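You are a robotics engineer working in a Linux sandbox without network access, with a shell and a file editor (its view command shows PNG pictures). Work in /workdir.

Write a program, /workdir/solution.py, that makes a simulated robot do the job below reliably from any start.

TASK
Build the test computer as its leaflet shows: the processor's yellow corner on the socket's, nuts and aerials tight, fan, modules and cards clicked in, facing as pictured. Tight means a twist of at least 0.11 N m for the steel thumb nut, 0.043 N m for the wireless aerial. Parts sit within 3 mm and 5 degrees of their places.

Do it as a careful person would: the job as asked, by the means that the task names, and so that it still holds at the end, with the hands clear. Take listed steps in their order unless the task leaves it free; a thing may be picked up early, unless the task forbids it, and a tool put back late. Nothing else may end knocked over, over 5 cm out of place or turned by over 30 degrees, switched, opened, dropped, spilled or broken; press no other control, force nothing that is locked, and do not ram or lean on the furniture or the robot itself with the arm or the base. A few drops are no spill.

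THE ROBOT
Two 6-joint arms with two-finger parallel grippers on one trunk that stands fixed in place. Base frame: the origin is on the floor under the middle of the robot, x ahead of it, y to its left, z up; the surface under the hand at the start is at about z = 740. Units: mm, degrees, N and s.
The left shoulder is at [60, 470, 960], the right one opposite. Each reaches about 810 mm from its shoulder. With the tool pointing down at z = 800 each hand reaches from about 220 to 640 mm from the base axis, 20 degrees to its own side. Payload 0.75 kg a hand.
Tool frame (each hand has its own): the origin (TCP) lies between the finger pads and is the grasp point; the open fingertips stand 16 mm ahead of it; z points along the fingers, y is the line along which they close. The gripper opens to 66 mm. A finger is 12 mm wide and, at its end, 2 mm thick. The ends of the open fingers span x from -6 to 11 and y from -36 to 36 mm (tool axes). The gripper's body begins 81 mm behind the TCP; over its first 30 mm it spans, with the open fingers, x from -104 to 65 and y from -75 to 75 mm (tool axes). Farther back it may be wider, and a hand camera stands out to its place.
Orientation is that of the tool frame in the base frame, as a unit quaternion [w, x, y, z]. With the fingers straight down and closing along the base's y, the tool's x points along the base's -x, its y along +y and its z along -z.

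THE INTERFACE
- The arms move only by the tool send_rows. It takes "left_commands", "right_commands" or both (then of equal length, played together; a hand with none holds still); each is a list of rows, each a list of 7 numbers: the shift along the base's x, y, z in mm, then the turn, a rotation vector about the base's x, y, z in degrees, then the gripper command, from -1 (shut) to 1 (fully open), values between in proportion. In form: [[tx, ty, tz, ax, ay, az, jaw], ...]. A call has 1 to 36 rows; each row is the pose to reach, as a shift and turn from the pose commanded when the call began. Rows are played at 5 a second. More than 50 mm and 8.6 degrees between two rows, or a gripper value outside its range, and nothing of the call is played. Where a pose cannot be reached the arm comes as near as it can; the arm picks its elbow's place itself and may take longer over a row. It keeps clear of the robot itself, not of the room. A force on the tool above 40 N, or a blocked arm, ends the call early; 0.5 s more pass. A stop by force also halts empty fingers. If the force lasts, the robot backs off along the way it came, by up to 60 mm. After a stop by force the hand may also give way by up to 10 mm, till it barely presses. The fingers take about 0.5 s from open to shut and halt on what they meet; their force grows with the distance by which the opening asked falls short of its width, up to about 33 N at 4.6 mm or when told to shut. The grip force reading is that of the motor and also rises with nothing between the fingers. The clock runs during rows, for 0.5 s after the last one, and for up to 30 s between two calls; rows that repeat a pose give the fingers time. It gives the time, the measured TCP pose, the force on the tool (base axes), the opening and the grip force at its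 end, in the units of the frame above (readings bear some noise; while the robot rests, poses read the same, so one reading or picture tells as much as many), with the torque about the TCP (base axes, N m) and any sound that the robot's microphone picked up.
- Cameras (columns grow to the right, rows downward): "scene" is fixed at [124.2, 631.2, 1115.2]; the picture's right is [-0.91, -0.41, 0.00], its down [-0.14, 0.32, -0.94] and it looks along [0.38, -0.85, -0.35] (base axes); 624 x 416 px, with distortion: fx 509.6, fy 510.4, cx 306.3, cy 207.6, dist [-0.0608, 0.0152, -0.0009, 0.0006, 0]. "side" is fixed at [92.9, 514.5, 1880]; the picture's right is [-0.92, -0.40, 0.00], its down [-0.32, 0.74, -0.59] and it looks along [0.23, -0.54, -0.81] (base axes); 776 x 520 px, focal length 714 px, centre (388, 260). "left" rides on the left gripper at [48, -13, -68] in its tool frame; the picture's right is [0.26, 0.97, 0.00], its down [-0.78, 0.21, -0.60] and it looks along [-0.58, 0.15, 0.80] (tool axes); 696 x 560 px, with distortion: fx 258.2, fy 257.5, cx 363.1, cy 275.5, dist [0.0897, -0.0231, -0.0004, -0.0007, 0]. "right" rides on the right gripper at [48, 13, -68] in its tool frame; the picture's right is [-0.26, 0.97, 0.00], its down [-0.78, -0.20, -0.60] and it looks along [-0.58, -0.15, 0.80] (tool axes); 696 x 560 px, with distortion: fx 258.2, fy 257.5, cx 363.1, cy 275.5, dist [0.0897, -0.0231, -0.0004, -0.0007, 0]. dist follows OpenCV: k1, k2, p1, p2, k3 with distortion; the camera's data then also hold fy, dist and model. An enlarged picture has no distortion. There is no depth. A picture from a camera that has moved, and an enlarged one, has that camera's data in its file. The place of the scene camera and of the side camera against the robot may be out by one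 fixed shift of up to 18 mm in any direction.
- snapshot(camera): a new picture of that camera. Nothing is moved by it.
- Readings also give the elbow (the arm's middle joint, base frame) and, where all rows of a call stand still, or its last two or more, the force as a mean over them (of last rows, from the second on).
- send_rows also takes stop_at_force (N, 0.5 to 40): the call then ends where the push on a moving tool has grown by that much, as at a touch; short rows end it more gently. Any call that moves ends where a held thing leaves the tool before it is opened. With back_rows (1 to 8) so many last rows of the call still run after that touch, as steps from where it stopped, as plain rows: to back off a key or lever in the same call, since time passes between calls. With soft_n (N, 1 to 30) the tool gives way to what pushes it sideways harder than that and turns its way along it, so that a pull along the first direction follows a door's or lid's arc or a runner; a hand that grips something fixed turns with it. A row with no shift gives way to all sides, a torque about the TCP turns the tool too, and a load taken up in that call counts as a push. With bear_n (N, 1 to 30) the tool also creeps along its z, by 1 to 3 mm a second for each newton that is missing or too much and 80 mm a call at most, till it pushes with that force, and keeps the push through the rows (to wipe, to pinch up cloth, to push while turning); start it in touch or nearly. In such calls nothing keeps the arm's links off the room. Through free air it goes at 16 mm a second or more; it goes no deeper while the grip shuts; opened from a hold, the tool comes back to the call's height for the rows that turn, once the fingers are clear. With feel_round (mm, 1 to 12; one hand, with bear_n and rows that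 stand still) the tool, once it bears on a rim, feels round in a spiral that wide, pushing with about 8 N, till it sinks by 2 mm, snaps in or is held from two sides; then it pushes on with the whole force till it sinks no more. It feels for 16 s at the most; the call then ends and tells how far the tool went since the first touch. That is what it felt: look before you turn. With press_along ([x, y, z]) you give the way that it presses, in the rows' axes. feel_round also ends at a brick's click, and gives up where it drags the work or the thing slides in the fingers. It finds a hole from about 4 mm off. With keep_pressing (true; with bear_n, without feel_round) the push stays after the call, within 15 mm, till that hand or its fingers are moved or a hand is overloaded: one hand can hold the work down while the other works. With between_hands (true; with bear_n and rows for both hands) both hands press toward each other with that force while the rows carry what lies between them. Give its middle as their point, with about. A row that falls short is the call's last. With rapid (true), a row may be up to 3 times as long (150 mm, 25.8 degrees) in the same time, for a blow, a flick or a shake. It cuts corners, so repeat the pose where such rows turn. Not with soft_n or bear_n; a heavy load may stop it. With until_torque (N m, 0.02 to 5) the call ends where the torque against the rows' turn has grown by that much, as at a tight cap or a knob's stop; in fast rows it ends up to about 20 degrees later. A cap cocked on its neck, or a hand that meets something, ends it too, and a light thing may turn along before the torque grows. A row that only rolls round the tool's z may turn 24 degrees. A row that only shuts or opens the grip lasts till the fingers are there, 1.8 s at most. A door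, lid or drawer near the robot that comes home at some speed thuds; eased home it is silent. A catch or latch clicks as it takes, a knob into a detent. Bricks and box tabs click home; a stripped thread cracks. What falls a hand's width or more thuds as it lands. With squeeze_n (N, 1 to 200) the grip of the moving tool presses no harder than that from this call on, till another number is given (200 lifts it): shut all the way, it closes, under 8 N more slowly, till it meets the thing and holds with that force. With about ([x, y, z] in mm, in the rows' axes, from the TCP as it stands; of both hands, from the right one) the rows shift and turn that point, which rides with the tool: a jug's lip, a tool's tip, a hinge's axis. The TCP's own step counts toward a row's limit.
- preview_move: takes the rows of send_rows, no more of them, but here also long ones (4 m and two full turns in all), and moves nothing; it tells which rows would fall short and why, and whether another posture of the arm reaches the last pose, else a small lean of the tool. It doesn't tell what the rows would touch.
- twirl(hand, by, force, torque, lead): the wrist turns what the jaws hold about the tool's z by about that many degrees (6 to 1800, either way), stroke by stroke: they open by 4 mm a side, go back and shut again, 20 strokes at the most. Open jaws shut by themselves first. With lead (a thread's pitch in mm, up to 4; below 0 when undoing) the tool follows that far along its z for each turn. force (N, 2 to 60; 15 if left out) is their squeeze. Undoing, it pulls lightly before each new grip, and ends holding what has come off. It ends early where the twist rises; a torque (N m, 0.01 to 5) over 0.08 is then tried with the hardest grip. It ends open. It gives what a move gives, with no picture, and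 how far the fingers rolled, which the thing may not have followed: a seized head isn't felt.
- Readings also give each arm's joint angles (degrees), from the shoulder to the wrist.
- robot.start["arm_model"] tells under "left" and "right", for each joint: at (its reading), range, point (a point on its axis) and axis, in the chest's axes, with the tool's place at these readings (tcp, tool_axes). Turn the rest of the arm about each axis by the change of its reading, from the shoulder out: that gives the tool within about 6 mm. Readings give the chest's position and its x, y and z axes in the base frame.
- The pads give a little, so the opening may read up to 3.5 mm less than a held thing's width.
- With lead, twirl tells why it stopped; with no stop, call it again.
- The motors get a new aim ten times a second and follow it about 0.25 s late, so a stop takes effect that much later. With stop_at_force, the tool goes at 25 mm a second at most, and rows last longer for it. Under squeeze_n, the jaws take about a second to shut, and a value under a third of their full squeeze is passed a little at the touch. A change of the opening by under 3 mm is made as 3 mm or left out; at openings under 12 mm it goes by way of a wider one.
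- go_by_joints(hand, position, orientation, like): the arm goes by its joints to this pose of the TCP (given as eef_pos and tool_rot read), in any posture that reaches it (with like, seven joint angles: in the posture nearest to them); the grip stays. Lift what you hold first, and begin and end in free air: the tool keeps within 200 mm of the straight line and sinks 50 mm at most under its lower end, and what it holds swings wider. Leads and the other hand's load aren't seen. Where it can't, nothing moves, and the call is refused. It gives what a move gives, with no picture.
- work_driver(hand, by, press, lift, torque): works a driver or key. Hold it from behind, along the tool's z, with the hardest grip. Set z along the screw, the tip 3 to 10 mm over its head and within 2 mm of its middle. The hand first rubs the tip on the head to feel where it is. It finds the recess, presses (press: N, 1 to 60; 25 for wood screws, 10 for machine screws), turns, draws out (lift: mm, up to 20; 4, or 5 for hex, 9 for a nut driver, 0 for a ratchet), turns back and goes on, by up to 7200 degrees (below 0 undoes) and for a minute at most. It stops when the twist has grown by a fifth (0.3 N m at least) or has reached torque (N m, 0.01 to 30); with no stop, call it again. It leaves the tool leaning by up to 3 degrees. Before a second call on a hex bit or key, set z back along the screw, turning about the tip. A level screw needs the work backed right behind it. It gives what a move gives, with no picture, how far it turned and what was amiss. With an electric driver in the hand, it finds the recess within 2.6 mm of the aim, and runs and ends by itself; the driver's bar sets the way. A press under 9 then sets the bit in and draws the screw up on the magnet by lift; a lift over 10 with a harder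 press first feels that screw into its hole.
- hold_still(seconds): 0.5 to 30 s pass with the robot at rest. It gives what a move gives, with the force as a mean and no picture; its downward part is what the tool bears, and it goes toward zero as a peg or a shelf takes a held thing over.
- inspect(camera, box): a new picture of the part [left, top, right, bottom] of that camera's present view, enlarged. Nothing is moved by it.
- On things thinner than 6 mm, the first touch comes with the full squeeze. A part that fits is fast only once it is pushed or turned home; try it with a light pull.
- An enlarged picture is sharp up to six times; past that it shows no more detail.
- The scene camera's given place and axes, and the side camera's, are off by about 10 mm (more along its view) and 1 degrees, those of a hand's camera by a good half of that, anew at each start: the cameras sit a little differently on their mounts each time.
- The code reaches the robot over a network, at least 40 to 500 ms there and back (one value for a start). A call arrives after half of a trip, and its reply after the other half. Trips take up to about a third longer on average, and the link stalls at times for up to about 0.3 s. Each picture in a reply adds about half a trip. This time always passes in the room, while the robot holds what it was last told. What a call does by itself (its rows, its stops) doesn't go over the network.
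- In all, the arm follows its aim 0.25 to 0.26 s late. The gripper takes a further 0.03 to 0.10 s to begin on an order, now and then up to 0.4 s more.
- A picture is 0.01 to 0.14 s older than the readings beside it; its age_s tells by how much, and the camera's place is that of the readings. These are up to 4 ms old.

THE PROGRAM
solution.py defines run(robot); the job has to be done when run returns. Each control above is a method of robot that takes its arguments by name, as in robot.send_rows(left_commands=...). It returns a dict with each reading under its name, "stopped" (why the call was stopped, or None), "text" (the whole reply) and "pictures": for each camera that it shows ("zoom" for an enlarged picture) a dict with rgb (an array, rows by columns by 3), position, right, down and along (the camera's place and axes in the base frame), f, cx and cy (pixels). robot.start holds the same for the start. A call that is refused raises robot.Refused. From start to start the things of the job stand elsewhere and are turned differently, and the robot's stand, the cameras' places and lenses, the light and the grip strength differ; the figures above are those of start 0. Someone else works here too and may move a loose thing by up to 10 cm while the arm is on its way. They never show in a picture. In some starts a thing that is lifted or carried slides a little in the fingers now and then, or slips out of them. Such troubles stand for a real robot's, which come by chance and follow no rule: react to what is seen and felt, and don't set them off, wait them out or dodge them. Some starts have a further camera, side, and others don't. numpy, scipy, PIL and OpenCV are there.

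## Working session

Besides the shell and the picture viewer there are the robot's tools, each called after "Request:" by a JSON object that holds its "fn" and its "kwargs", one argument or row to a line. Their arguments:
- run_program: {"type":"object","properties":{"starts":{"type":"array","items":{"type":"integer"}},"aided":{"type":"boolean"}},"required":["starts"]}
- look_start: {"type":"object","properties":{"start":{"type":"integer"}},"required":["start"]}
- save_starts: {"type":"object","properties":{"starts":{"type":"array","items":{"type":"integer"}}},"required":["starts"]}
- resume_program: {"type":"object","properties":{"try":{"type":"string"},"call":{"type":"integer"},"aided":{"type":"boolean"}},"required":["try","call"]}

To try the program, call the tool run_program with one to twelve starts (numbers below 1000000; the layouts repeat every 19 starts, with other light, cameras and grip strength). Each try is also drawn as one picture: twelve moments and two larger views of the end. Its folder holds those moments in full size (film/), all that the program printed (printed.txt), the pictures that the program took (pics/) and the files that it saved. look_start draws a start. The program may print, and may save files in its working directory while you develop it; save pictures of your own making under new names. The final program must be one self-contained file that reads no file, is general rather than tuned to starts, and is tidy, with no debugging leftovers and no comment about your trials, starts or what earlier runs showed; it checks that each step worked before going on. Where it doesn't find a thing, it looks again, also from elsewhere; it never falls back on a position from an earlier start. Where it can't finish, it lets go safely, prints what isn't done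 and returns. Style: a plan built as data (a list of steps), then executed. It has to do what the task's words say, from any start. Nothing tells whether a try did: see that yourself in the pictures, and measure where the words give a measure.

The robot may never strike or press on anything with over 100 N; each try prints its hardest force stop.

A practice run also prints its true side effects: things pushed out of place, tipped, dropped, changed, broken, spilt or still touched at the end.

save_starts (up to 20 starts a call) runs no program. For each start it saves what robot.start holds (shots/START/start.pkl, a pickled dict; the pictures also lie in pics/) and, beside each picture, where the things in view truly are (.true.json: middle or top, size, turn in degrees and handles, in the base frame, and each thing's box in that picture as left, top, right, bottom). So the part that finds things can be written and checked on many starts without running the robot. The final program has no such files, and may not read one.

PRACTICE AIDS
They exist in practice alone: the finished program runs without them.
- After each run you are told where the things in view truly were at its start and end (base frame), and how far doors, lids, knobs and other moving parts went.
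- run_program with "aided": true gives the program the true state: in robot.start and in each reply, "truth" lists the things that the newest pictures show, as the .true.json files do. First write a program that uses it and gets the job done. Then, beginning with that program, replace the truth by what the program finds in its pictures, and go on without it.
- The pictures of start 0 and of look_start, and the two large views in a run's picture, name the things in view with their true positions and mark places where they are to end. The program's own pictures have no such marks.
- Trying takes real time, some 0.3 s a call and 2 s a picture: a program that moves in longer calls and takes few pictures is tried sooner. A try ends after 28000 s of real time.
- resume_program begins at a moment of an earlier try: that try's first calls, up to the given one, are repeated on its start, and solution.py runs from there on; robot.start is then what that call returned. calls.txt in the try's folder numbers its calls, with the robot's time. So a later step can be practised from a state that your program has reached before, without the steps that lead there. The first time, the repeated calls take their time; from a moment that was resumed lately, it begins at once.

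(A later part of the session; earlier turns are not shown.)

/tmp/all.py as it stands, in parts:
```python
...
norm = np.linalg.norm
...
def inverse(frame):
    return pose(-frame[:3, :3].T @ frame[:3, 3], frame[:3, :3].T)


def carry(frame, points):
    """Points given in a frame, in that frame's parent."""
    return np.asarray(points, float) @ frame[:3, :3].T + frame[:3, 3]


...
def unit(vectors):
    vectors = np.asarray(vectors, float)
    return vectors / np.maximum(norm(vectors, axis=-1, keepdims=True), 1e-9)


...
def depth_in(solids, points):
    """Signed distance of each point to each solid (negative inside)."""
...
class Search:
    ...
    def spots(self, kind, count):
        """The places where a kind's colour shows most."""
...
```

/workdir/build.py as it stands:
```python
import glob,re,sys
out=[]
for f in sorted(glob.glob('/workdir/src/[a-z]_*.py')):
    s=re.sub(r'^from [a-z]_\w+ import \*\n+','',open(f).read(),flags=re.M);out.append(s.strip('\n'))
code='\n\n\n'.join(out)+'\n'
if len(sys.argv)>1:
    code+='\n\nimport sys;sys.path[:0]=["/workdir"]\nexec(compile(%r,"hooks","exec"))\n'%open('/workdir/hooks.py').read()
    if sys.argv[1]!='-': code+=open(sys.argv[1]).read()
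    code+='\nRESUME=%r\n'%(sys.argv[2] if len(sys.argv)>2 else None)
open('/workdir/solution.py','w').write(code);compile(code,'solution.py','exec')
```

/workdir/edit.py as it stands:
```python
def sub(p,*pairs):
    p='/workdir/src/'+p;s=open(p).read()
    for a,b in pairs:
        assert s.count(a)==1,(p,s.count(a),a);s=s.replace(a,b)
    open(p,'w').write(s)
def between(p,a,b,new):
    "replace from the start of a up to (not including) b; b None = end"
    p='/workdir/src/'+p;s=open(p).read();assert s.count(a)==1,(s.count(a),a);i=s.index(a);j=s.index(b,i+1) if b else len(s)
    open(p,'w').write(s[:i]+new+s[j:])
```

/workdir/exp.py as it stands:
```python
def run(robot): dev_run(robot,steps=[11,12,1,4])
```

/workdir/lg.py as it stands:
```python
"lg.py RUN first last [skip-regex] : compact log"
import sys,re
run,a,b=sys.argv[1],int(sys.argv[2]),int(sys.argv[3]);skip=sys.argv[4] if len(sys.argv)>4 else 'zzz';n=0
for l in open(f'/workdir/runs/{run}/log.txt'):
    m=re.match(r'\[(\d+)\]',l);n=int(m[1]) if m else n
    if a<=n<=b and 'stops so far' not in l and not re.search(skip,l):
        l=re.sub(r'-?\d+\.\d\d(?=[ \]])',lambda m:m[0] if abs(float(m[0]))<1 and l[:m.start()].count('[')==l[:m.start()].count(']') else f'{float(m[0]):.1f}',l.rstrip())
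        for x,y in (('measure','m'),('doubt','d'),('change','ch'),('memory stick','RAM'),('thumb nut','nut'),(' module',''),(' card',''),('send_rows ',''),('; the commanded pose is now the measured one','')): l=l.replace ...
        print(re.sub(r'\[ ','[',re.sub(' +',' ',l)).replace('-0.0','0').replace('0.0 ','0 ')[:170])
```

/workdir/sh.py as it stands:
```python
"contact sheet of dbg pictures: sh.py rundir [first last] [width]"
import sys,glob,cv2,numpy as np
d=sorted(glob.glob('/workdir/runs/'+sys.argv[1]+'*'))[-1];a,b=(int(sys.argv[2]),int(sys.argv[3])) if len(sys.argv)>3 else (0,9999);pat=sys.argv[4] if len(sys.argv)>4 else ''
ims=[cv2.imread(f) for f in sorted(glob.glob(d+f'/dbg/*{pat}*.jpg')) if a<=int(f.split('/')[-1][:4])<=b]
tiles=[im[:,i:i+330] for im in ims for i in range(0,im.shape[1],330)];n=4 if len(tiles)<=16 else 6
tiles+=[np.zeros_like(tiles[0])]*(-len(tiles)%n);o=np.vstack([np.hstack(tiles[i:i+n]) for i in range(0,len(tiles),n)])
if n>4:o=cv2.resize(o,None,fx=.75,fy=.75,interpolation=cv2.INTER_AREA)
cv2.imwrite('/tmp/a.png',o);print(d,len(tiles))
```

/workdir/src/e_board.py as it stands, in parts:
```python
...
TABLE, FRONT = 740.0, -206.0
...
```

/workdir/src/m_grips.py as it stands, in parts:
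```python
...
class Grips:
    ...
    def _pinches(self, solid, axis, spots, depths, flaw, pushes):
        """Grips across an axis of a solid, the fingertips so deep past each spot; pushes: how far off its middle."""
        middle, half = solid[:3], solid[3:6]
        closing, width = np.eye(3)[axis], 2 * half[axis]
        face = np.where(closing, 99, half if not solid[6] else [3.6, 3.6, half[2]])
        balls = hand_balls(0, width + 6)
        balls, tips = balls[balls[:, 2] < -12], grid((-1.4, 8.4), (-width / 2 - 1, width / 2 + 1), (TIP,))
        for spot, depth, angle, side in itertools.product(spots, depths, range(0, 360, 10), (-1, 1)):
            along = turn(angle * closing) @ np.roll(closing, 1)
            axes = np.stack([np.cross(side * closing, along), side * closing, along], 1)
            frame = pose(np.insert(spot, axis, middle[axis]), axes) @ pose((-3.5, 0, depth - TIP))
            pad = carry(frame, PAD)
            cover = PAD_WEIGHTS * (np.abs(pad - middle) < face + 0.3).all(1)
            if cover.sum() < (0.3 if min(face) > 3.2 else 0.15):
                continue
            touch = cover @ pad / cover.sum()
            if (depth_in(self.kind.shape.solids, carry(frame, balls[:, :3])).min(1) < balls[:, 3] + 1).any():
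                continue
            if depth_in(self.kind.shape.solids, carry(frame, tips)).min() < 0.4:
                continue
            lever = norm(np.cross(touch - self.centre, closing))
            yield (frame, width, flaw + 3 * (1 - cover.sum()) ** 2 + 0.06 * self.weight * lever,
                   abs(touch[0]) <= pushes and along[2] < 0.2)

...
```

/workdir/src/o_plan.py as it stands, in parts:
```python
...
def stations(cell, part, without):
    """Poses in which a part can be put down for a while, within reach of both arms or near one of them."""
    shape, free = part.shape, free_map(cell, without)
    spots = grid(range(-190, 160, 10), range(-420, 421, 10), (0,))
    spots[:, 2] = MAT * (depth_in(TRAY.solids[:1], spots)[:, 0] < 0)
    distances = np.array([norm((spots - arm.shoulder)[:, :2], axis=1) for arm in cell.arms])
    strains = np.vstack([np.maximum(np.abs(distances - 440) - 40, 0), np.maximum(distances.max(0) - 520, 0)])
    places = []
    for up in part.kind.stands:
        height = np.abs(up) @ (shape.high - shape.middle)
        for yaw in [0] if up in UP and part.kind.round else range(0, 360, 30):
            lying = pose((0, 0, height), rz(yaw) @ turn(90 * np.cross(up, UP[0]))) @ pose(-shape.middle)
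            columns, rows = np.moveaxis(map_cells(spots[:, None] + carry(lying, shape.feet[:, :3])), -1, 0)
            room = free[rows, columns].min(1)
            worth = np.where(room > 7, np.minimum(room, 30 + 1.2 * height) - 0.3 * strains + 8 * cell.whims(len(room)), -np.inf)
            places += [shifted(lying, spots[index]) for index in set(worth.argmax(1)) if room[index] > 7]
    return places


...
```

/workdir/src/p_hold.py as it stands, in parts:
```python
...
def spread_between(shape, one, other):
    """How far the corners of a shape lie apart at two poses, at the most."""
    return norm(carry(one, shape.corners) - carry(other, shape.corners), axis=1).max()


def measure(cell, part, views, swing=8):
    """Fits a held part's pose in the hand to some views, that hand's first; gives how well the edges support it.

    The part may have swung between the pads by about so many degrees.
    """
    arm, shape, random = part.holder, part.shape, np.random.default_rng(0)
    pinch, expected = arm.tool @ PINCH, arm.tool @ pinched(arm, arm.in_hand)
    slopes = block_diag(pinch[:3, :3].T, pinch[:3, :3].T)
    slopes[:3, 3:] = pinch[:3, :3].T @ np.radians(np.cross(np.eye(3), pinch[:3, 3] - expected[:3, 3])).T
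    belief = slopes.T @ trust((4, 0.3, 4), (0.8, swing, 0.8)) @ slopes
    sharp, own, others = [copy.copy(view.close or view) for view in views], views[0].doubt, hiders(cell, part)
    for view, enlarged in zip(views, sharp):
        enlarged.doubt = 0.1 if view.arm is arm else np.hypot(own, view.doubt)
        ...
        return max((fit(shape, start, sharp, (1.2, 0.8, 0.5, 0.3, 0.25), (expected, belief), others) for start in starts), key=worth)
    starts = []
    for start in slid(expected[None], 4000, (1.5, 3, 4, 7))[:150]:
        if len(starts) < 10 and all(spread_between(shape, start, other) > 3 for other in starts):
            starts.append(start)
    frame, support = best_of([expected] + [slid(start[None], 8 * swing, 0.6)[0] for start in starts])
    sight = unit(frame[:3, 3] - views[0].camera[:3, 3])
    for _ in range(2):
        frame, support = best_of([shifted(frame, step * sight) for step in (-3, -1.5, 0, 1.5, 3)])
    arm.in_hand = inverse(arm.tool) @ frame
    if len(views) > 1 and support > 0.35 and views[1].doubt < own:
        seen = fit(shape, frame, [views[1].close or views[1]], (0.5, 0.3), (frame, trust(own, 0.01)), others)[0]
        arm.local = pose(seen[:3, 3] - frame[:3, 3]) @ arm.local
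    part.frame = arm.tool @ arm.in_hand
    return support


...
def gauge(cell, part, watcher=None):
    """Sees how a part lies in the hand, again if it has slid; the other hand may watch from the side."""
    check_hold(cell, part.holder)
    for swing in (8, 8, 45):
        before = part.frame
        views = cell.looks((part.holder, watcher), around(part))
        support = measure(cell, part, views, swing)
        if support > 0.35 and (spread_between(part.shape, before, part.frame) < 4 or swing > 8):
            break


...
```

```bash
cd /workdir && cat src/i_search.py; cat tmeasure.py; cat ck.py
```

```text
from h_sight import *


# ---------------------------------------------------------------- finding the parts

# Log of red and of blue over green, log brightness against the mat, and log roughness: means, then spreads.
BACKDROP = np.array([(-0.31, 0.20, 0.0, -3.9, 0.05, 0.04, 0.22, 0.5), (-0.38, 0.25, -0.45, -3.5, 0.09, 0.06, 0.3, 0.6),
                     (0.15, -0.25, -0.06, -3.9, 0.06, 0.05, 0.2, 0.4), (0.19, -0.30, -0.5, -3.4, 0.07, 0.08, 0.3, 0.5)])
MATERIALS = {"copper": (0.43, -0.37, -0.6, -1.9, 0.16, 0.15, 0.55, 0.8),
             "dark": (-0.03, 0.03, -0.85, -2.9, 0.1, 0.09, 0.42, 0.75),
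             "steel": (0, -0.02, 0.05, -2.3, 0.11, 0.1, 0.45, 0.6),
             "white": (0, 0, 0.5, -2.9, 0.07, 0.06, 0.3, 0.85),
             "red": (1.04, -0.05, -1.1, -2.7, 0.38, 0.17, 0.45, 0.7),
             "orange": (0.46, -0.58, 0, -3.1, 0.12, 0.22, 0.3, 0.65),
             "yellow": (0.08, -1.23, 0.4, -3.1, 0.07, 0.33, 0.35, 0.85),
             "blue": (-0.6, 0.53, -0.5, -3.2, 0.22, 0.08, 0.35, 0.6),
             "lime": (-0.58, -0.55, 0.5, -2.6, 0.13, 0.22, 0.3, 0.6),
             "gold": (0.04, -0.5, -0.2, -2.0, 0.07, 0.2, 0.35, 0.5),
             "green": (-0.55, -0.11, -0.6, -2.9, 0.16, 0.12, 0.4, 0.8)}
NAMES = list(MATERIALS)


def mat_colour(views):
    x, y = np.meshgrid(np.arange(-150, 125, 12), np.r_[-335:-150:12, 160:340:12])
    points, colours = np.c_[x.ravel(), y.ravel(), np.full(x.size, MAT)], []
    for view in views:
        pixels = view.project(points)
        colours.append(sample(view.smooth, pixels)[view.shows(pixels) & (norm(points - view.camera[:3, 3], axis=1) < 400)])
    return np.median(np.vstack(colours), 0)


def likeness(view):
    """For every second pixel and each material, how likely the pixel shows it; below zero where nothing is seen."""
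    if view.materials is None:
        shade = np.log(view.smooth[::2, ::2] + 8) - np.log(view.mat + 8)
        raw = np.log(view.rgb[..., 1] + np.float32(8))
        rough = cv2.GaussianBlur(np.abs(raw - cv2.GaussianBlur(raw, (0, 0), 1.2)), (0, 0), 1.5)[::2, ::2]
        traits = np.dstack([shade[..., 0] - shade[..., 1] - 0.29, shade[..., 2] - shade[..., 1] + 0.19, shade[..., 1],
                            np.log(rough + 0.01)]).astype(np.float32)
        chances = np.dstack([(1 + (((traits - row[:4]) / row[4:]) ** 2).sum(2) / 8) ** -6 / row[4:].prod()
                             for row in np.vstack([list(MATERIALS.values()), BACKDROP]).astype(np.float32)])
        own, rest = chances[..., :len(NAMES)], chances[..., len(NAMES):].sum(2, keepdims=True)
        view.materials = (own / (0.75 * own + 0.25 * own.sum(2, keepdims=True) + rest + 0.5)).astype(np.float16)
        view.materials[view.free[::2, ::2] < 0.5] = -1
        view.materials[[0, -1]] = view.materials[:, [0, -1]] = -1
    return view.materials


def nearest_views(views, point, count):
    """The views that show a point best."""
    around = point + 12 * np.vstack([np.eye(3), -np.eye(3)])
    worth = [view.shows(view.project(around)).mean() ** 2 * view.focal[0] / norm(view.camera[:3, 3] - point)
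             * (unit(view.camera[:3, 3] - point)[2] + 0.6) for view in views]
    return [views[index] for index in np.argsort(worth)[::-1][:count] if worth[index] > 0.3 * max(worth)]


class Search:
    """Looks for parts in some views of a stretch of the table, apart from the things that are known."""

    def __init__(self, views, known, veiled, low=(-215, -470), high=(260, 470)):
        self.views, self.known, self.strokes = views, list(known), {}
        self.veils = {view: (likeness(view)[..., 0] >= 0).astype(np.float32) for view in views}
        for shape, frame, share in veiled:
            self.veil(shape, frame, share)
        self.grid = np.stack(np.meshgrid(*[np.arange(a, b, 5.0) for a, b in zip(low, high)], [8, 20, 34, 52],
                                         indexing="ij"), -1)
        self.cells = {view: self.cells_of(view, self.grid) for view in views}
        self.nearness = {view: (250 / norm(self.grid - view.camera[:3, 3], axis=-1).astype(np.float32)) ** 4 for view in views}

    def veil(self, shape, frame, share=0.0):
        """Lets the colours count only by a share where a thing shows."""
        for view, veil in self.veils.items():
            local = carry(inverse(view.camera) @ frame, shape.skin)
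            local = local[local[:, 2] > 0.35 * norm(local, axis=1)]
            if len(local) > 2:
                hull = cv2.convexHull((view.pixels(local) / 2).astype(np.int32))
                np.minimum(veil, cv2.fillConvexPoly(np.ones_like(veil), hull, share), out=veil)

    def take(self, shape, frame):
        self.known.append((shape, frame))
        self.veil(shape, frame)

    def cells_of(self, view, points):
        height, width = self.veils[view].shape
        columns, rows = np.moveaxis((view.project(points) / 2 + 0.5).astype(np.int32), -1, 0)
        return np.clip(rows, 0, height - 1) * width + np.clip(columns, 0, width - 1)

    def materials(self, view, cells, which):
        """How likely some cells of a view show some materials, and which of the cells count."""
        share = self.veils[view].ravel()[cells]
        return likeness(view).reshape(-1, len(NAMES))[cells, which] * share, share > 0

    def colour_score(self, shape, frames, views, count):
        """How well the colours in the views suit a shape at each of many poses, from 0 to 1."""
        some = np.nonzero(shape.colours != "")[0]
        some = some[pick_some(count, len(some))]
        which = [NAMES.index(colour) for colour in shape.colours[some]]
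        turned = np.swapaxes(frames[:, :3, :3], 1, 2)
        points, normals = shape.points[some] @ turned + frames[:, None, :3, 3], shape.normals[some] @ turned
        total, weights = 0, np.full(len(frames), 1e-9)
        for view in views:
            values, seen = self.materials(view, self.cells_of(view, points), which)
            weight = np.maximum((unit(view.camera[:3, 3] - points) * normals).sum(2), 0) * np.where(seen, 1, 0.25)
            total, weights = total + (weight * np.where(seen, values, 0.15)).sum(1), weights + weight.sum(1)
        return total / weights

    def edge_score(self, shape, frames, views, count):
        """How well the edges in the views suit a shape at each of many poses, from 0 to 1."""
        lines = np.vstack([shape.edges] + [line for line, _ in shape.flanks] * 2)
        radii = np.concatenate([np.zeros(len(shape.edges))] + [side * radii for side in (-1, 1) for _, radii in shape.flanks])
        some = pick_some(count, len(lines))
        points, along, one, other = lines[some].transpose(1, 0, 2)[:, None] @ np.swapaxes(frames[:, :3, :3], 1, 2)
        total, weights = 0, np.full(len(frames), 1e-9)
        for view in views:
            if view not in self.strokes:
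                scale = view.focal[0] / norm(view.camera[:3, 3] - frames[0, :3, 3])
                self.strokes[view] = view.strokes(int(np.clip(scale, 2, 5))).astype(np.float16)
            ray = view.camera[:3, 3] - points - frames[:, None, :3, 3]
            spots = points + frames[:, None, :3, 3] + radii[some, None] * unit(np.cross(along, ray))
            pixels = view.project(spots)
            weight = (np.maximum((one * ray).sum(2), (other * ray).sum(2)) > 0) | (radii[some] != 0)
            values = stroke_scores(self.strokes[view], pixels, view.project(spots + along) - pixels)
            total = total + (weight * np.where(view.shows(pixels), values, 0.2)).sum(1)
            weights = weights + weight.sum(1)
        return total / weights

    def rest_score(self, shape, frames):
        """Near 1 for poses in which a shape neither floats nor stands in the table or in known things."""
        points = carry_balls(frames, shape.feet)[..., :3]
        gap = points[..., 2].copy()
        for other, frame in self.known:
            local = carry(inverse(frame), points)
            near = ((local > other.low - 10) & (local < other.high + 10)).all(-1)
            gap[near] = np.minimum(gap[near], depth_in(other.solids, local[near]).min(1))
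        return 1 / (1 + np.maximum(np.abs(gap.min(1)) - 1.2, 0) / 9)

    def score(self, shape, frames, views, count=70):
        sharp = [view.sharpest(carry(frames[0], shape.middle)) for view in views]
        return (self.colour_score(shape, frames, views, count) * (0.1 + self.edge_score(shape, frames, sharp, count))
                * self.rest_score(shape, frames))

    def spots(self, kind, count):
        """The places where a kind's colour shows most."""
        votes, weights = 0, 0.3
        for view in self.views:
            values, seen = self.materials(view, self.cells[view], NAMES.index(kind.colour))
            votes, weights = votes + seen * self.nearness[view] * values, weights + seen * self.nearness[view]
        votes = cv2.GaussianBlur((votes / weights).astype(np.float32), (0, 0), 0.7 if kind.round else 1.3)
        spots, least = [], 0.3 * votes.max()
        while len(spots) < count and votes.max() > least:
            spots.append(self.grid[np.unravel_index(votes.argmax(), votes.shape)])
            votes[norm(self.grid[..., :2] - spots[-1][:2], axis=-1) < 18 + 0.15 * kind.shape.radius] = 0
        return spots

    def improve(self, shape, frame, views, spread, rounds):
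        """Draws poses about one, again and again about the best of them; gives the last score and pose."""
        back, random = pose(-shape.middle), np.random.default_rng(0)
        frame, spread = frame @ inverse(back), np.array(spread, float)
        for _ in range(rounds):
            steps = random.normal(size=(70, 6)) * spread
            tried = np.tile(frame, (len(steps), 1, 1))
            tried[:, :3, 3] += steps[:, :3]
            tried[:, :3, :3] = Rotation.from_rotvec(steps[:, 3:], degrees=True).as_matrix() @ frame[:3, :3]
            worth = self.score(shape, tried @ back, views)
            best = steps[np.argsort(-worth)[:8]]
            frame, spread = nudged(frame, best.mean(0)), 0.4 * spread + 0.6 * best.std(0)
        return self.score(shape, (frame @ back)[None], views, 400)[0], frame @ back

    def guesses(self, kind, spot):
        """For each way that a part may rest, the pose about a spot that suits the colours best, with its score."""
        shape, views = kind.shape, nearest_views(self.views, spot, 4)
        for up in kind.rests if views else []:
            on_end = up in UP and kind.round
            turns = [rz(yaw) @ turn(90 * np.cross(up, UP[0])) for yaw in ([0] if on_end else range(0, 360, 12))]
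            height, reach = np.abs(up) @ (shape.high - shape.middle), 2 if on_end else 0.2 * shape.radius
            levels = (PCB + 1, SLOT_TOP + 2, 19) if (np.abs(spot[:2]) < (120, 145)).all() else (1, MAT + 1)
            frames = np.array([pose((spot[0] + x, spot[1] + y, level + height), rotation) @ pose(-shape.middle)
                               for rotation in turns for level in levels for x, y in ((0, 0), *(reach * CORNERS))])
            scores = self.colour_score(shape, frames, views, 60)
            yield scores.max(), (frames[scores.argmax()], views, (reach, reach, 5, 0, 0, 8))

    def weigh(self, kind, frame, spreads):
        """Fits a part's edges from a pose on; gives how sure the result is, and its pose."""
        shape = kind.shape
        views = nearest_views(self.views, carry(frame, shape.middle), 5)
        others = [(other.solids, place) for other, place in self.known
                  if norm(carry(place, other.middle) - frame[:3, 3]) < other.radius + shape.radius + 40]
        sharp = [view.sharpest(carry(frame, shape.middle)) for view in views]
        frame, support = fit(shape, frame, sharp, spreads, (frame, trust(4, 6)), others)
        colours = self.colour_score(shape, frame[None], views, 600)[0] * (1 if len(views) > 1 else 0.4)
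        return support * colours ** 0.7 * self.rest_score(shape, frame[None])[0] ** 2, frame

    def tumbled(self, shape, frame, count):
        """The best of many poses near one that are turned in any way."""
        middle = carry(frame, shape.middle)
        frames = np.tile(pose(middle), (7000, 1, 1))
        frames[1:, :3, 3] += np.random.default_rng(0).normal(size=(len(frames) - 1, 3)) * 2.8
        frames[:, :3, :3] = Rotation.random(len(frames), random_state=1).as_matrix()
        frames = frames @ pose(-shape.middle)
        return list(frames[np.argsort(-self.score(shape, frames, nearest_views(self.views, middle, 3), 45))[:count]])

    def settled(self, shape, frame):
        """Some poses near one, level or less tipped, and higher or lower, from which a fit may do better."""
        middle = carry(frame, shape.middle)
        axis = max(np.vstack([frame[:3, :3].T, -frame[:3, :3].T]), key=lambda axis: axis[2])
        tip = unit(np.cross(axis, UP[0])) * np.degrees(np.arccos(min(axis[2], 1)))
        views = nearest_views(self.views, middle, 3)
        starts = [pose(middle + [0, 0, rise], turn(share * tip) @ frame[:3, :3]) @ pose(-shape.middle)
                  for share, rise in ((1, -3), (1, 0), (1, 3), (0.5, 0))]
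        return [self.improve(shape, start, views, (2, 2, 1, 0, 0, 3), 3)[1] for start in starts if views]

    def find(self, kind, hints=()):
        """How sure the likeliest pose of a part of some kind is, and that pose."""
        def best(found, count):
            return [one for _, one in sorted(found, key=lambda one: -one[0])[:count]]
        shape = kind.shape
        guesses = [guess for spot in self.spots(kind, 8) for guess in self.guesses(kind, spot)]
        level = [self.improve(shape, *guess, 5) for guess in best(guesses, 9)]
        level += [(1, hint) for hint in hints]
        leaning = [self.improve(shape, frame, nearest_views(self.views, carry(frame, shape.middle), 4),
                                (5, 5, 4, 14, 14, 7), 7) for frame in best(level, 4)]
        fitted = [self.weigh(kind, frame, (2.5, 1.5, 1, 0.7)) for frame in best(level, 2) + best(leaning, 3)]
        fitted += [self.weigh(kind, frame, (1, 0.7)) for frame in [*kind.holders, *hints]]
        fitted += [self.weigh(kind, frame, (1.5, 1, 0.7)) for start in best(fitted, 1) for frame in self.settled(shape, start)]
        if shape.radius < 20:
            for _ in range(2):
                fitted += [self.weigh(kind, frame, (2, 1.2, 0.7)) for start in best(fitted, 1)
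                           for frame in self.tumbled(shape, start, 14)]
        return max((self.weigh(kind, frame @ twin, (1.5, 1, 0.7, 0.5)) for frame in best(fitted, 1) for twin in kind.twins),
                   key=lambda found: found[0], default=(0, None))
"replay saved in-hand measurements with made-up slides: tmeasure.py rundir [n]"
from ck import *
import time
run=sys.argv[1];cell=load(run+'/ck_');rng=np.random.default_rng(1)
for f in sorted(glob.glob(f'runs/{run}/dbg/*_hand.pkl'))[int(sys.argv[2]) if len(sys.argv)>2 else 0:]:
    out=[];ref=None;t0=time.time()
    for k in range(4):
        vs,d=views_of(f[5:-4],cell);arm=vs[0].arm;kind=KIND[d['kind']]
        part=Thing(kind.name,kind.shape,d['tool']@d['in_hand'],kind);part.holder=arm;arm.grip=d['grip']
        class A: pass
        a=A();a.tool=d['tool'];a.grip=d['grip'];a.in_hand=d['in_hand'] if k==0 else PINCH@nudged(np.eye(4),rng.normal(size=6)*[3,0,4,0,6,0])@inverse(PINCH)@ref
        part.holder=a;vs[0].arm=a;hiders=lambda c,p:d['others']
        s=measure(cell,part,vs)
        if k==0: ref=a.in_hand;out.append(f'{s:.2f} ch {spread_between(kind.shape,ref,d["in_hand"]):.1f} |')
        else: out.append(f'{spread_between(kind.shape,ref,a.in_hand):.1f}({s:.2f})')
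    print(f[-13:-9],d['kind'][:8],len(vs),*out,f'{(time.time()-t0)/4:.1f}s')
"offline: from ck import *; cell=load('021_start9/ck_0146')"
import subprocess,os,sys,glob,re,types
_code='\n'.join(re.sub(r'^from [a-z]_\w+ import \*\n+','',open(f).read(),flags=re.M) for f in sorted(glob.glob('/workdir/src/[a-z]_*.py')))
open('/tmp/all.py','w').write(_code);exec(compile(_code,'/tmp/all.py','exec'))
exec(open('/workdir/hooks.py').read().split("def wrap(")[0])
def load(name):
    n,cell=Un(open(glob.glob('/workdir/runs/'+name+'*')[0],'rb')).load();cell.grips=all_grips();[a.__dict__.setdefault('hold_failed',False) for a in cell.arms];[t.__dict__.setdefault("turned",0.) for t in cell.things];cell.__dict__.update(slides=0,setbacks=0,random=np.random.default_rng(0));return cell
def nearest(cell,balls,skip=()):
    out=[]
    for t in cell.things:
        if t.frame is not None and t not in skip:
            d=depth_in(t.shape.solids,carry(inverse(t.frame),balls[:,:3])).min(1)-balls[:,3];out.append((round(d.min(),1),t.name,balls[d.argmin()].round()))
    return sorted(out,key=lambda o:o[0])[:3]
def unpack(d,cell):
    if d is None: return None
    v=View(d['picture'],d['camera']);v.free=np.unpackbits(d['free'])[:v.free.size].reshape(v.free.shape).astype(np.float32);v.doubt=d['doubt'];v.mat=d['mat'];v.picture=d['picture']
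    v.arm=[a for a in cell.arms if a.side==d['side']][0];v.close=unpack(d['close'],cell);return v
def views_of(f,cell):
    d=pickle.load(open(glob.glob('/workdir/runs/'+f+'*.pkl')[0],'rb'));return [unpack(v,cell) for v in d['views']],d
KIND={k.name:k for k in KINDS}
def show(rows,size=(440,352)):
    Image.fromarray(np.vstack([np.hstack([overlay(v,[(sh,X)],size) for v in vs]) for vs,sh,X in rows])).save('/tmp/a.png')
tilt=lambda X: round(float(np.degrees(np.arccos(np.clip(X[2,2],-1,1)))),1)
```

```bash
cd /workdir && ./py - <<'E'
from edit import *
sub('p_hold.py',('''for step in (-3, -1.5, 0, 1.5, 3)])
    arm.in_hand = inverse(arm.tool) @ frame
''','''for step in (0, -1.5, 1.5, -3, 3)])
    if support > 0.25 + 0.17 * np.tanh(spread_between(shape, frame, expected) / 10):
        arm.in_hand = inverse(arm.tool) @ frame
'''),('''    The part may have swung between the pads by about so many degrees.
''','''    The part may have swung between the pads by about so many degrees; the greater a change, the more support it needs.
'''),('''        if support > 0.35 and (spread_between(part.shape, before, part.frame) < 4 or swing > 8):''',
'''        if support > 0.35 and (0 < spread_between(part.shape, before, part.frame) < 4 or swing > 8):'''))
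sub('m_grips.py',('''            yield (frame, width, flaw + 3 * (1 - cover.sum()) ** 2 + 0.06 * self.weight * lever,
''','''            shown = norm(np.cross(shape.corners - shape.middle, axes @ unit([-3, 0, 5])), axis=1).max() / shape.radius
            yield (frame, width, flaw + 3 * (1 - cover.sum()) ** 2 + 0.06 * self.weight * lever + 10 * max(0.45 - shown, 0),
'''),('''        middle, half = solid[:3], solid[3:6]
''','''        shape, middle, half = self.kind.shape, solid[:3], solid[3:6]
'''),('''(depth_in(self.kind.shape.solids, carry(frame, balls[:, :3]))''','''(depth_in(shape.solids, carry(frame, balls[:, :3]))'''),
('''depth_in(self.kind.shape.solids, carry(frame, tips))''','''depth_in(shape.solids, carry(frame, tips))'''))
sub('o_plan.py',('''    places = []
    for up in part.kind.stands:''','''    strains, places = strains + 3 * np.maximum(FRONT + 70 - spots[:, 0], 0), []
    for up in part.kind.stands:'''))
E
grep -n "0 < spread" src/p_hold.py; ./py tmeasure.py 039_start1 2>&1 | head -30
```

```text
94:        if support > 0.35 and (0 < spread_between(part.shape, before, part.frame) < 4 or swing > 8):
0081 aerial 1 0.00 ch 0.0 | 10.1(0.00) 2.2(0.00) 3.0(0.00) 0.5s
0083 aerial 1 0.00 ch 0.0 | 9.7(0.00) 8.6(0.00) 11.1(0.00) 0.5s
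0085 aerial 1 0.00 ch 0.0 | 11.2(0.00) 0.5(0.15) 8.4(0.12) 0.6s
0093 aerial 2 0.21 ch 0.0 | 12.1(0.18) 4.8(0.13) 16.8(0.25) 1.6s
0097 aerial 2 0.32 ch 0.0 | 6.3(0.30) 18.3(0.32) 7.8(0.32) 1.3s
0100 aerial 2 0.28 ch 1.6 | 14.8(0.30) 12.7(0.30) 8.7(0.30) 1.4s
0106 aerial 1 0.00 ch 0.0 | 6.3(0.00) 14.4(0.00) 31.0(0.00) 0.4s
0108 aerial 1 0.00 ch 0.0 | 9.0(0.00) 5.0(0.00) 4.8(0.00) 0.4s
0110 aerial 1 0.00 ch 0.0 | 4.0(0.00) 7.2(0.00) 8.8(0.00) 0.4s
0152 aerial 1 0.56 ch 1.8 | 3.4(0.51) 0.4(0.56) 0.6(0.56) 0.7s
Traceback (most recent call last):
  File "/workdir/tmeasure.py", line 13, in <module>
    s=measure(cell,part,vs)
  File "/tmp/all.py", line 2155, in measure
    arm.local = pose(seen[:3, 3] - frame[:3, 3]) @ arm.local
                                                   ^^^^^^^^^
AttributeError: 'A' object has no attribute 'local'
```

```bash
cd /workdir && ./py - <<'E'
from edit import *
sub('p_hold.py',('''    if support > 0.25 + 0.17 * np.tanh(spread_between(shape, frame, expected) / 10):
        arm.in_hand = inverse(arm.tool) @ frame
''','''    if support < 0.25 + 0.17 * np.tanh(spread_between(shape, frame, expected) / 10):
        frame, support = arm.tool @ arm.in_hand, 0
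    arm.in_hand = inverse(arm.tool) @ frame
'''),('(0 < spread_between','(spread_between'))
E
sed -i "s/a=A();/a=A();a.local=np.eye(4);/" tmeasure.py
echo 'def run(robot): dev_run(robot,quick=1)' > exp.py; ./py build.py exp.py
```

```text
(no output)
```

Request:
{"fn": "run_program", "kwargs": {
  "starts": [4,13]
}}

```text
start 4: the program ran to its end; ended at 2255 s after 1123 calls; force stops 0; side effects: none; picture: runs/040_start4/film.png
truly, at the start (base frame, mm): processor middle [320.0, 180.0, 765.0], turned -90.0 degrees; copper heat sink middle [426.0, 359.0, 761.0], turned 73.0 degrees; steel thumb nut middle [238.0, 145.0, 747.0], turned -95.0 degrees; steel thumb nut middle [564.0, 230.0, 759.0], turned 84.0 degrees; cooler fan middle [400.0, 180.0, 759.0], turned -90.0 degrees; red memory stick middle [495.0, -205.0, 773.0], turned -90.0 degrees; red memory stick middle [495.0, -232.0, 761.0], turned 90.0 degrees; yellow power module middle [541.0, -377.0, 756.0], turned -90.0 degrees; orange drive module middle [450.0, -315.0, 778.0], turned -90.0 degrees; graphics card middle [569.0, -261.0, 770.0], turned -166.0 degrees; blue sound card middle [315.0, -272.0, 780.0], turned -90.0 degrees; wireless aerial middle [540.0, 300.0, 803.0], turned -90.0 degrees; wireless aerial middle [485.0, 245.0, 803.0], turned -90.0 degrees; test bench mainboard middle [440.0, -20.0, 774.0], turned -90.0 degrees; computer parts board middle [425.0, -20.0, 751.0], turned -90.0 degrees; test computer leaflet middle [710.0, 8.0, 873.0], turned -91.0 degrees
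truly, at the end (base frame, mm): processor middle [475.0, 17.0, 776.0], turned -90.0 degrees; copper heat sink middle [476.0, 17.0, 794.0], turned -90.0 degrees; steel thumb nut middle [415.0, 17.0, 798.0], turned 36.0 degrees; steel thumb nut middle [535.0, 16.0, 798.0], turned -94.0 degrees; cooler fan middle [476.0, 17.0, 811.0], turned 0.0 degrees; red memory stick middle [476.0, 85.0, 790.0], turned 90.0 degrees; red memory stick middle [493.0, -232.0, 761.0], turned 90.0 degrees; yellow power module middle [507.0, -103.0, 792.0], turned 89.0 degrees; orange drive module middle [435.0, -103.0, 795.0], turned 89.0 degrees; graphics card middle [381.0, 30.0, 804.0], turned -90.0 degrees; blue sound card middle [340.0, 57.0, 797.0], turned -90.0 degrees; wireless aerial middle [353.0, -146.0, 835.0], turned 24.0 degrees; wireless aerial middle [523.0, -148.0, 835.0], turned 24.0 degrees
!! [216] near thumb nut tight: no free way for the left arm
!! [547] left memory stick clicked in: the memory stick does not go in
!! [658] right memory stick clicked in: there is no room to hold the memory stick
!! [664] right memory stick clicked in: there is no room to hold the memory stick
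!! [671] right memory stick clicked in: there is no room to hold the memory stick
!! [678] right memory stick clicked in: there is no room to hold the memory stick
!! [684] right memory stick clicked in: there is no room to hold the memory stick
!! [1018] far aerial tight: no free way for the right arm
!! [1020] far aerial tight: no free way for the right arm
!! [1022] far aerial tight: no free way for the right arm
stock 124 0:54 1:63 2:115 3:169 4:104 5:348 6:FAILED 7:75 8:136 9:150 10:69 11:118 12:114 calls 1123 sim 2255

start 13: the program ran to its end; ended at 2369 s after 1249 calls; force stops 2, the hardest at 40 N; side effects: none; picture: runs/040_start13/film.png
truly, at the start (base frame, mm): processor middle [420.0, 130.0, 765.0], turned -90.0 degrees; copper heat sink middle [423.0, 282.0, 766.0], turned 155.0 degrees; steel thumb nut middle [623.0, 170.0, 760.0], turned 177.0 degrees; steel thumb nut middle [652.0, 333.0, 748.0], turned 85.0 degrees; cooler fan middle [354.0, 6.0, 755.0], turned -100.0 degrees; red memory stick middle [595.0, -255.0, 773.0], turned -90.0 degrees; red memory stick middle [595.0, -300.0, 773.0], turned -90.0 degrees; yellow power module middle [387.0, -386.0, 759.0], turned -174.0 degrees; orange drive module middle [550.0, -365.0, 778.0], turned -90.0 degrees; graphics card middle [475.0, -322.0, 787.0], turned -90.0 degrees; blue sound card middle [415.0, -322.0, 780.0], turned -90.0 degrees; wireless aerial middle [640.0, 250.0, 803.0], turned -90.0 degrees; wireless aerial middle [585.0, 195.0, 803.0], turned -90.0 degrees; test bench mainboard middle [540.0, -70.0, 774.0], turned -90.0 degrees; computer parts board middle [525.0, -70.0, 751.0], turned -90.0 degrees
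truly, at the end (base frame, mm): processor middle [574.0, -35.0, 776.0], turned -91.0 degrees; copper heat sink middle [575.0, -34.0, 794.0], turned -91.0 degrees; steel thumb nut middle [634.0, -36.0, 798.0], turned -57.0 degrees; steel thumb nut middle [514.0, -34.0, 798.0], turned 174.0 degrees; cooler fan middle [353.0, 6.0, 754.0], turned -97.0 degrees; red memory stick middle [575.0, 33.0, 790.0], turned 89.0 degrees; red memory stick middle [573.0, -103.0, 790.0], turned -91.0 degrees; yellow power module middle [605.0, -155.0, 792.0], turned -90.0 degrees; orange drive module middle [533.0, -154.0, 795.0], turned -90.0 degrees; graphics card middle [480.0, -21.0, 804.0], turned -90.0 degrees; blue sound card middle [439.0, 5.0, 797.0], turned -91.0 degrees; wireless aerial middle [451.0, -197.0, 835.0], turned -11.0 degrees; wireless aerial middle [621.0, -200.0, 835.0], turned 39.0 degrees
!! [96] processor into its socket: the processor has shifted in the right hand
!! [521] fan clicked onto the heat sink: no free way for the right arm
!! [521] fan clicked onto the heat sink: no free way for the right arm
!! [521] fan clicked onto the heat sink: no free way for the right arm
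!! [521] fan clicked onto the heat sink: no free way for the right arm
!! [521] fan clicked onto the heat sink: no free way for the right arm
!! [641] left memory stick clicked in: the memory stick has shifted in the left hand
stock 120 0:127 1:105 2:137 3:199 4:FAILED 5:358 6:67 7:79 8:129 9:133 10:78 11:135 12:152 calls 1249 sim 2369
```

```bash
cd /workdir && ./py lg.py 040_start4 190 235 'press' | cut -c1-160; echo ...; ./py lg.py 040_start4 440 690 'press|land' | cut -c1-150; ls runs/040_start4/ck*
```

```text
[194] m nut sup 0.62 gap 14.1 ch [-0.5 0.2 1.1 0.3 1.0 -0.3] d [0.1 0.1]
[198] land 4 calls [-0.2 0.2 0.7 0.4 0.1 0.2]
[208] m nut sup 0.55 gap 14.1 ch [0.3 -0.3 0.2 -0.2 2.5 0.2] d [0.1 0.1]
[214] seat nut 0.70 [-0.2 -0.3 -0.6 -0.8 1.6 0]
[214] stroke left spare 14 len 288 tilt 10 [-0.2 1.7 24.5] 0.2s
!! near nut tight: no free way for the left arm
[216] stroke left spare 14 len 288 tilt 0 [-1.1 3.3 31. ] 0.1s
[224] land 4 calls [0.1 0.7 -1.3 0.1 -0.1 0.0]
[225] shut left gap 14.7 force 32.8
[232] shut left gap 14.1 force 32.8
...
[447] shut right gap 5.8 force 32.6
[447] take RAM right tilt 30 open 27 sup 0.41 refit [0.3 0.2 -0.1 1.0 0.1 0.1] gap 5.8/7.0 miss [0.7 0.1 1.1 -0.1 -0.3 -0.2]
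[449] m RAM sup 0.48 gap 5.8 ch [-1.9 -0.1 0 -0.5 -1.6 -0.5] d [0.6]
[449] plan RAM right hand over 0.5s 7.6 R:hand over L:set in
[457] m RAM sup 0.65 gap 5.8 ch [0 0.1 0.6 0.1 1.7 0.3] d [0.3 0.2]
[464] shut left gap 5.8 force 33.3
[464] take RAM left tilt 48 open 17 sup 0.75 refit [1.4 1.5 0.7 1.4 -0.5 -1.0] gap 5.8/7.0 miss [0.4 -0.6 0 -0.1 -0.1 0. ]
[467] m RAM sup 0.68 gap 5.8 ch [1.5 -0.1 -0.9 -0.7 -0.8 -0.3] d [0.2]
[467] plan RAM left set in 0.0s 1.0
[467] set_in left tilt 50.69999999999999
[474] m RAM sup 0.50 gap 5.8 ch [2.8 -0.2 3.2 0.7 0.5 0.0] d [0.1 0.1]
[477] m RAM sup 0.50 gap 5.8 ch [0.5 0 -0.2 -0.1 -0.7 0.1] d [0.1 0.1]
[493] m RAM sup 0.49 gap 5.8 ch [0.8 -0.1 1.3 0.2 0.4 0.4] d [0.1 0.1]
[497] m RAM sup 0.52 gap 5.8 ch [-15.7 0.3 -1.0 -0.6 -0.5 -0.6] d [0.1 0.1]
[500] m RAM sup 0.52 gap 5.8 ch [-0.6 0 -0.6 0 -0.1 0] d [0.1 0.1]
[512] m RAM sup 0.47 gap 5.8 ch [10.4 -0.1 -5.0 0.4 0.4 0.0] d [0.1 0.1]
[515] m RAM sup 0.48 gap 5.8 ch [2.1 0.1 2.5 -0.3 0 0.2 ] d [0.1 0.1]
[519] m RAM sup 0.55 gap 5.8 ch [1.8 -0.1 1.4 0.4 -0.6 0.2] d [0.1 0.1]
[527] m RAM sup 0.49 gap 5.8 ch [1.9 -0.3 2.2 0.3 0.4 0.3] d [0.1 0.1]
[528] >> the left tool went since the first touch: [2.1, -0.1, -6.3] / stopped in row 2 (left hand): it sank and bears again, or is held from two side
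[529] bear 26 {'feel_round': 3} [45.1 104. 33.1]
[533] m RAM sup 0.55 gap 5.8 ch [-2.1 0.3 -7.1 0.1 -2.4 0.1] d [0.1 0.1]
[536] m RAM sup 0.54 gap 5.8 ch [0.2 -0.1 -0.2 -0.1 0.1 0.1] d [0.1 0.1]
[544] m RAM sup 0.50 gap 5.8 ch [0.2 0 0.8 -0.3 -0.2 -0.8] d [0.1 0.1]
[545] >> the left tool went since the first touch: [0.1, 0.0, -5.3] / stopped in row 2 (left hand): it sank and bears again, or is held from two sides
[546] bear 28 {'feel_round': 3} [38.7 103.9 32.5]
!! left RAM clicked in: the RAM does not go in
[547] plan RAM left hand over 0.6s 13.5 L:hand over R:hand over L:set in
[554] m RAM sup 0.72 gap 5.8 ch [0.1 0.3 -2.5 -0.3 -0.2 0.2] d [0.1 0.2]
[562] shut right gap 5.8 force 33.5
[562] take RAM right tilt 57 open 17 sup 0.80 refit [-0.7 3.9 0.5 0.5 0.1 -0.2] gap 5.8/7.0 miss [0.4 0.1 -0.4 0.2 -0.2 -0.4]
[566] m RAM sup 0.76 gap 5.8 ch [-0. 0.1 0.4 0.4 0 0.1] d [0.7]
[566] plan RAM right hand over 0.5s 6.3 R:hand over L:set in
[573] m RAM sup 0.59 gap 5.8 ch [0.1 0.1 0.1 -0.3 0.5 0.2] d [0.7 0.2]
[580] shut left gap 5.8 force 32.7
[580] take RAM left tilt 48 open 17 sup 0.54 refit [0.4 0.3 0.4 -0.3 -0.1 -0.2] gap 5.8/7.0 miss [0.1 0.5 0 0 0 -0.1]
[583] m RAM sup 0.64 gap 5.8 ch [0 -0.1 -0.4 0 -0.2 0.0] d [0.2]
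[583] plan RAM left set in 0.0s 0.2
[583] set_in left tilt 20.19999999999999
[592] m RAM sup 0.51 gap 5.8 ch [1.5 -0.4 -0.2 -0.6 -0.2 -0.1] d [0.1 0.1]
[604] m RAM sup 0.48 gap 5.8 ch [-0.1 -0.2 0.1 0.2 -0.2 0.0] d [0.1 0.1]
[605] >> the left tool went since the first touch: [0.9, -0.6, -8.1] / heard: snap / stopped in row 2 (left hand): it sank and bears again, or is held
[606] bear 22 {'feel_round': 3} [37.9 104.4 29.2]
[611] seat RAM 0.63 [0.2 -0.4 -0.5 -0.6 0.1 0.2]
[611] STEP 6 right RAM clicked in sim 1228s
[617] find RAM 0.22 [54.3 -212.2 20.4] tilt 107.1 moved 4.0 19 twins [0.2 0.2]
[621] find RAM 0.30 [47.9 -211.4 22.1] tilt 105.8 moved 6.6 2 twins [0.3 0.1]
[624] find RAM 0.35 [39.7 -211.4 21.8] tilt 104.3 moved 8.2 2 twins [0.3 0.3]
[630] find graphics 0.43 [119.8 -249.3 30.3 ] tilt 72.4 moved 14.9 179 twins [0.4 0.1 0.2 0.2]
[630] plan graphics right put down 0.3s 7.5 R:put down
[638] shut right gap 57.6 force 32.3
[638] take graphics right tilt 20 open 66 sup 0.41 refit [0.3 -0.2 -0.1 0.1 -0.1 -0.1] gap 57.6/58.0 miss [-0.7 0.1 -0.7 -0.1 -0.1 -0.1]
[640] m graphics sup 0.58 gap 57.6 ch [-14.9 0.1 0.2 -0.1 0.4 -0.2] d [0.7]
[641] m graphics sup 0.58 gap 57.6 ch [-0.4 -0.1 0 0 -0.1 0] d [0.7]
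[641] plan graphics right put down 0.3s 0.7 R:put down
[643] m graphics sup 0.57 gap 57.6 ch [-0.3 0.1 0.1 0 0.3 0.1] d [0.7]
[658] find RAM 0.33 [51.2 -212.2 22.9] tilt 104.5 moved 11.6 1 twins [0.3 0.2]
!! right RAM clicked in: there is no room to hold the RAM
[664] find RAM 0.47 [52.2 -210.1 21.4] tilt 104.2 moved 2.8 1 twins [0.5 0.4]
!! right RAM clicked in: there is no room to hold the RAM
[671] find RAM 0.47 [52.6 -209.7 21.2] tilt 104.2 moved 0.6 0 twins [0.5 0.3]
!! right RAM clicked in: there is no room to hold the RAM
[678] find RAM 0.51 [52.5 -209.9 21.4] tilt 104.4 moved 0.3 0 twins [0.5 0.3]
!! right RAM clicked in: there is no room to hold the RAM
[684] find RAM 0.48 [52.4 -210 21.4] tilt 105.1 moved 0.2 180 twins [0.5 0.3]
!! right RAM clicked in: there is no room to hold the RAM
[689] STEP 7 orange clicked in sim 1408s
runs/040_start4/ck_0068_stock.pkl
runs/040_start4/ck_0089_held_processor.pkl
runs/040_start4/ck_0119_done0.pkl
runs/040_start4/ck_0136_held_heat_sink.pkl
runs/040_start4/ck_0165_done1.pkl
runs/040_start4/ck_0188_held_thumb_nut.pkl
runs/040_start4/ck_0214_loose_thumb_nut.pkl
runs/040_start4/ck_0216_loose_thumb_nut.pkl
runs/040_start4/ck_0236_done2.pkl
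runs/040_start4/ck_0293_held_thumb_nut.pkl
runs/040_start4/ck_0325_loose_thumb_nut.pkl
runs/040_start4/ck_0348_done3.pkl
runs/040_start4/ck_0367_held_fan.pkl
runs/040_start4/ck_0431_done4.pkl
runs/040_start4/ck_0467_held_memory_stick.pkl
runs/040_start4/ck_0583_held_memory_stick.pkl
runs/040_start4/ck_0611_done5.pkl
runs/040_start4/ck_0684_failed6.pkl
runs/040_start4/ck_0712_held_orange_module.pkl
runs/040_start4/ck_0745_done7.pkl
runs/040_start4/ck_0810_held_yellow_module.pkl
runs/040_start4/ck_0835_done8.pkl
runs/040_start4/ck_0873_held_graphics_card.pkl
runs/040_start4/ck_0921_done9.pkl
runs/040_start4/ck_0939_held_sound_card.pkl
runs/040_start4/ck_0967_done10.pkl
runs/040_start4/ck_0985_held_aerial.pkl
runs/040_start4/ck_1016_loose_aerial.pkl
runs/040_start4/ck_1018_loose_aerial.pkl
runs/040_start4/ck_1020_loose_aerial.pkl
runs/040_start4/ck_1022_loose_aerial.pkl
runs/040_start4/ck_1042_done11.pkl
runs/040_start4/ck_1064_held_aerial.pkl
runs/040_start4/ck_1097_loose_aerial.pkl
runs/040_start4/ck_1118_done12.pkl
```

```bash
cd /workdir && ./py sh.py 040_start4 467 545 && cp /tmp/a.png /tmp/b.png && ./py sh.py 040_start4 615 690
```

```text
/workdir/runs/040_start4 30
/workdir/runs/040_start4 30
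```

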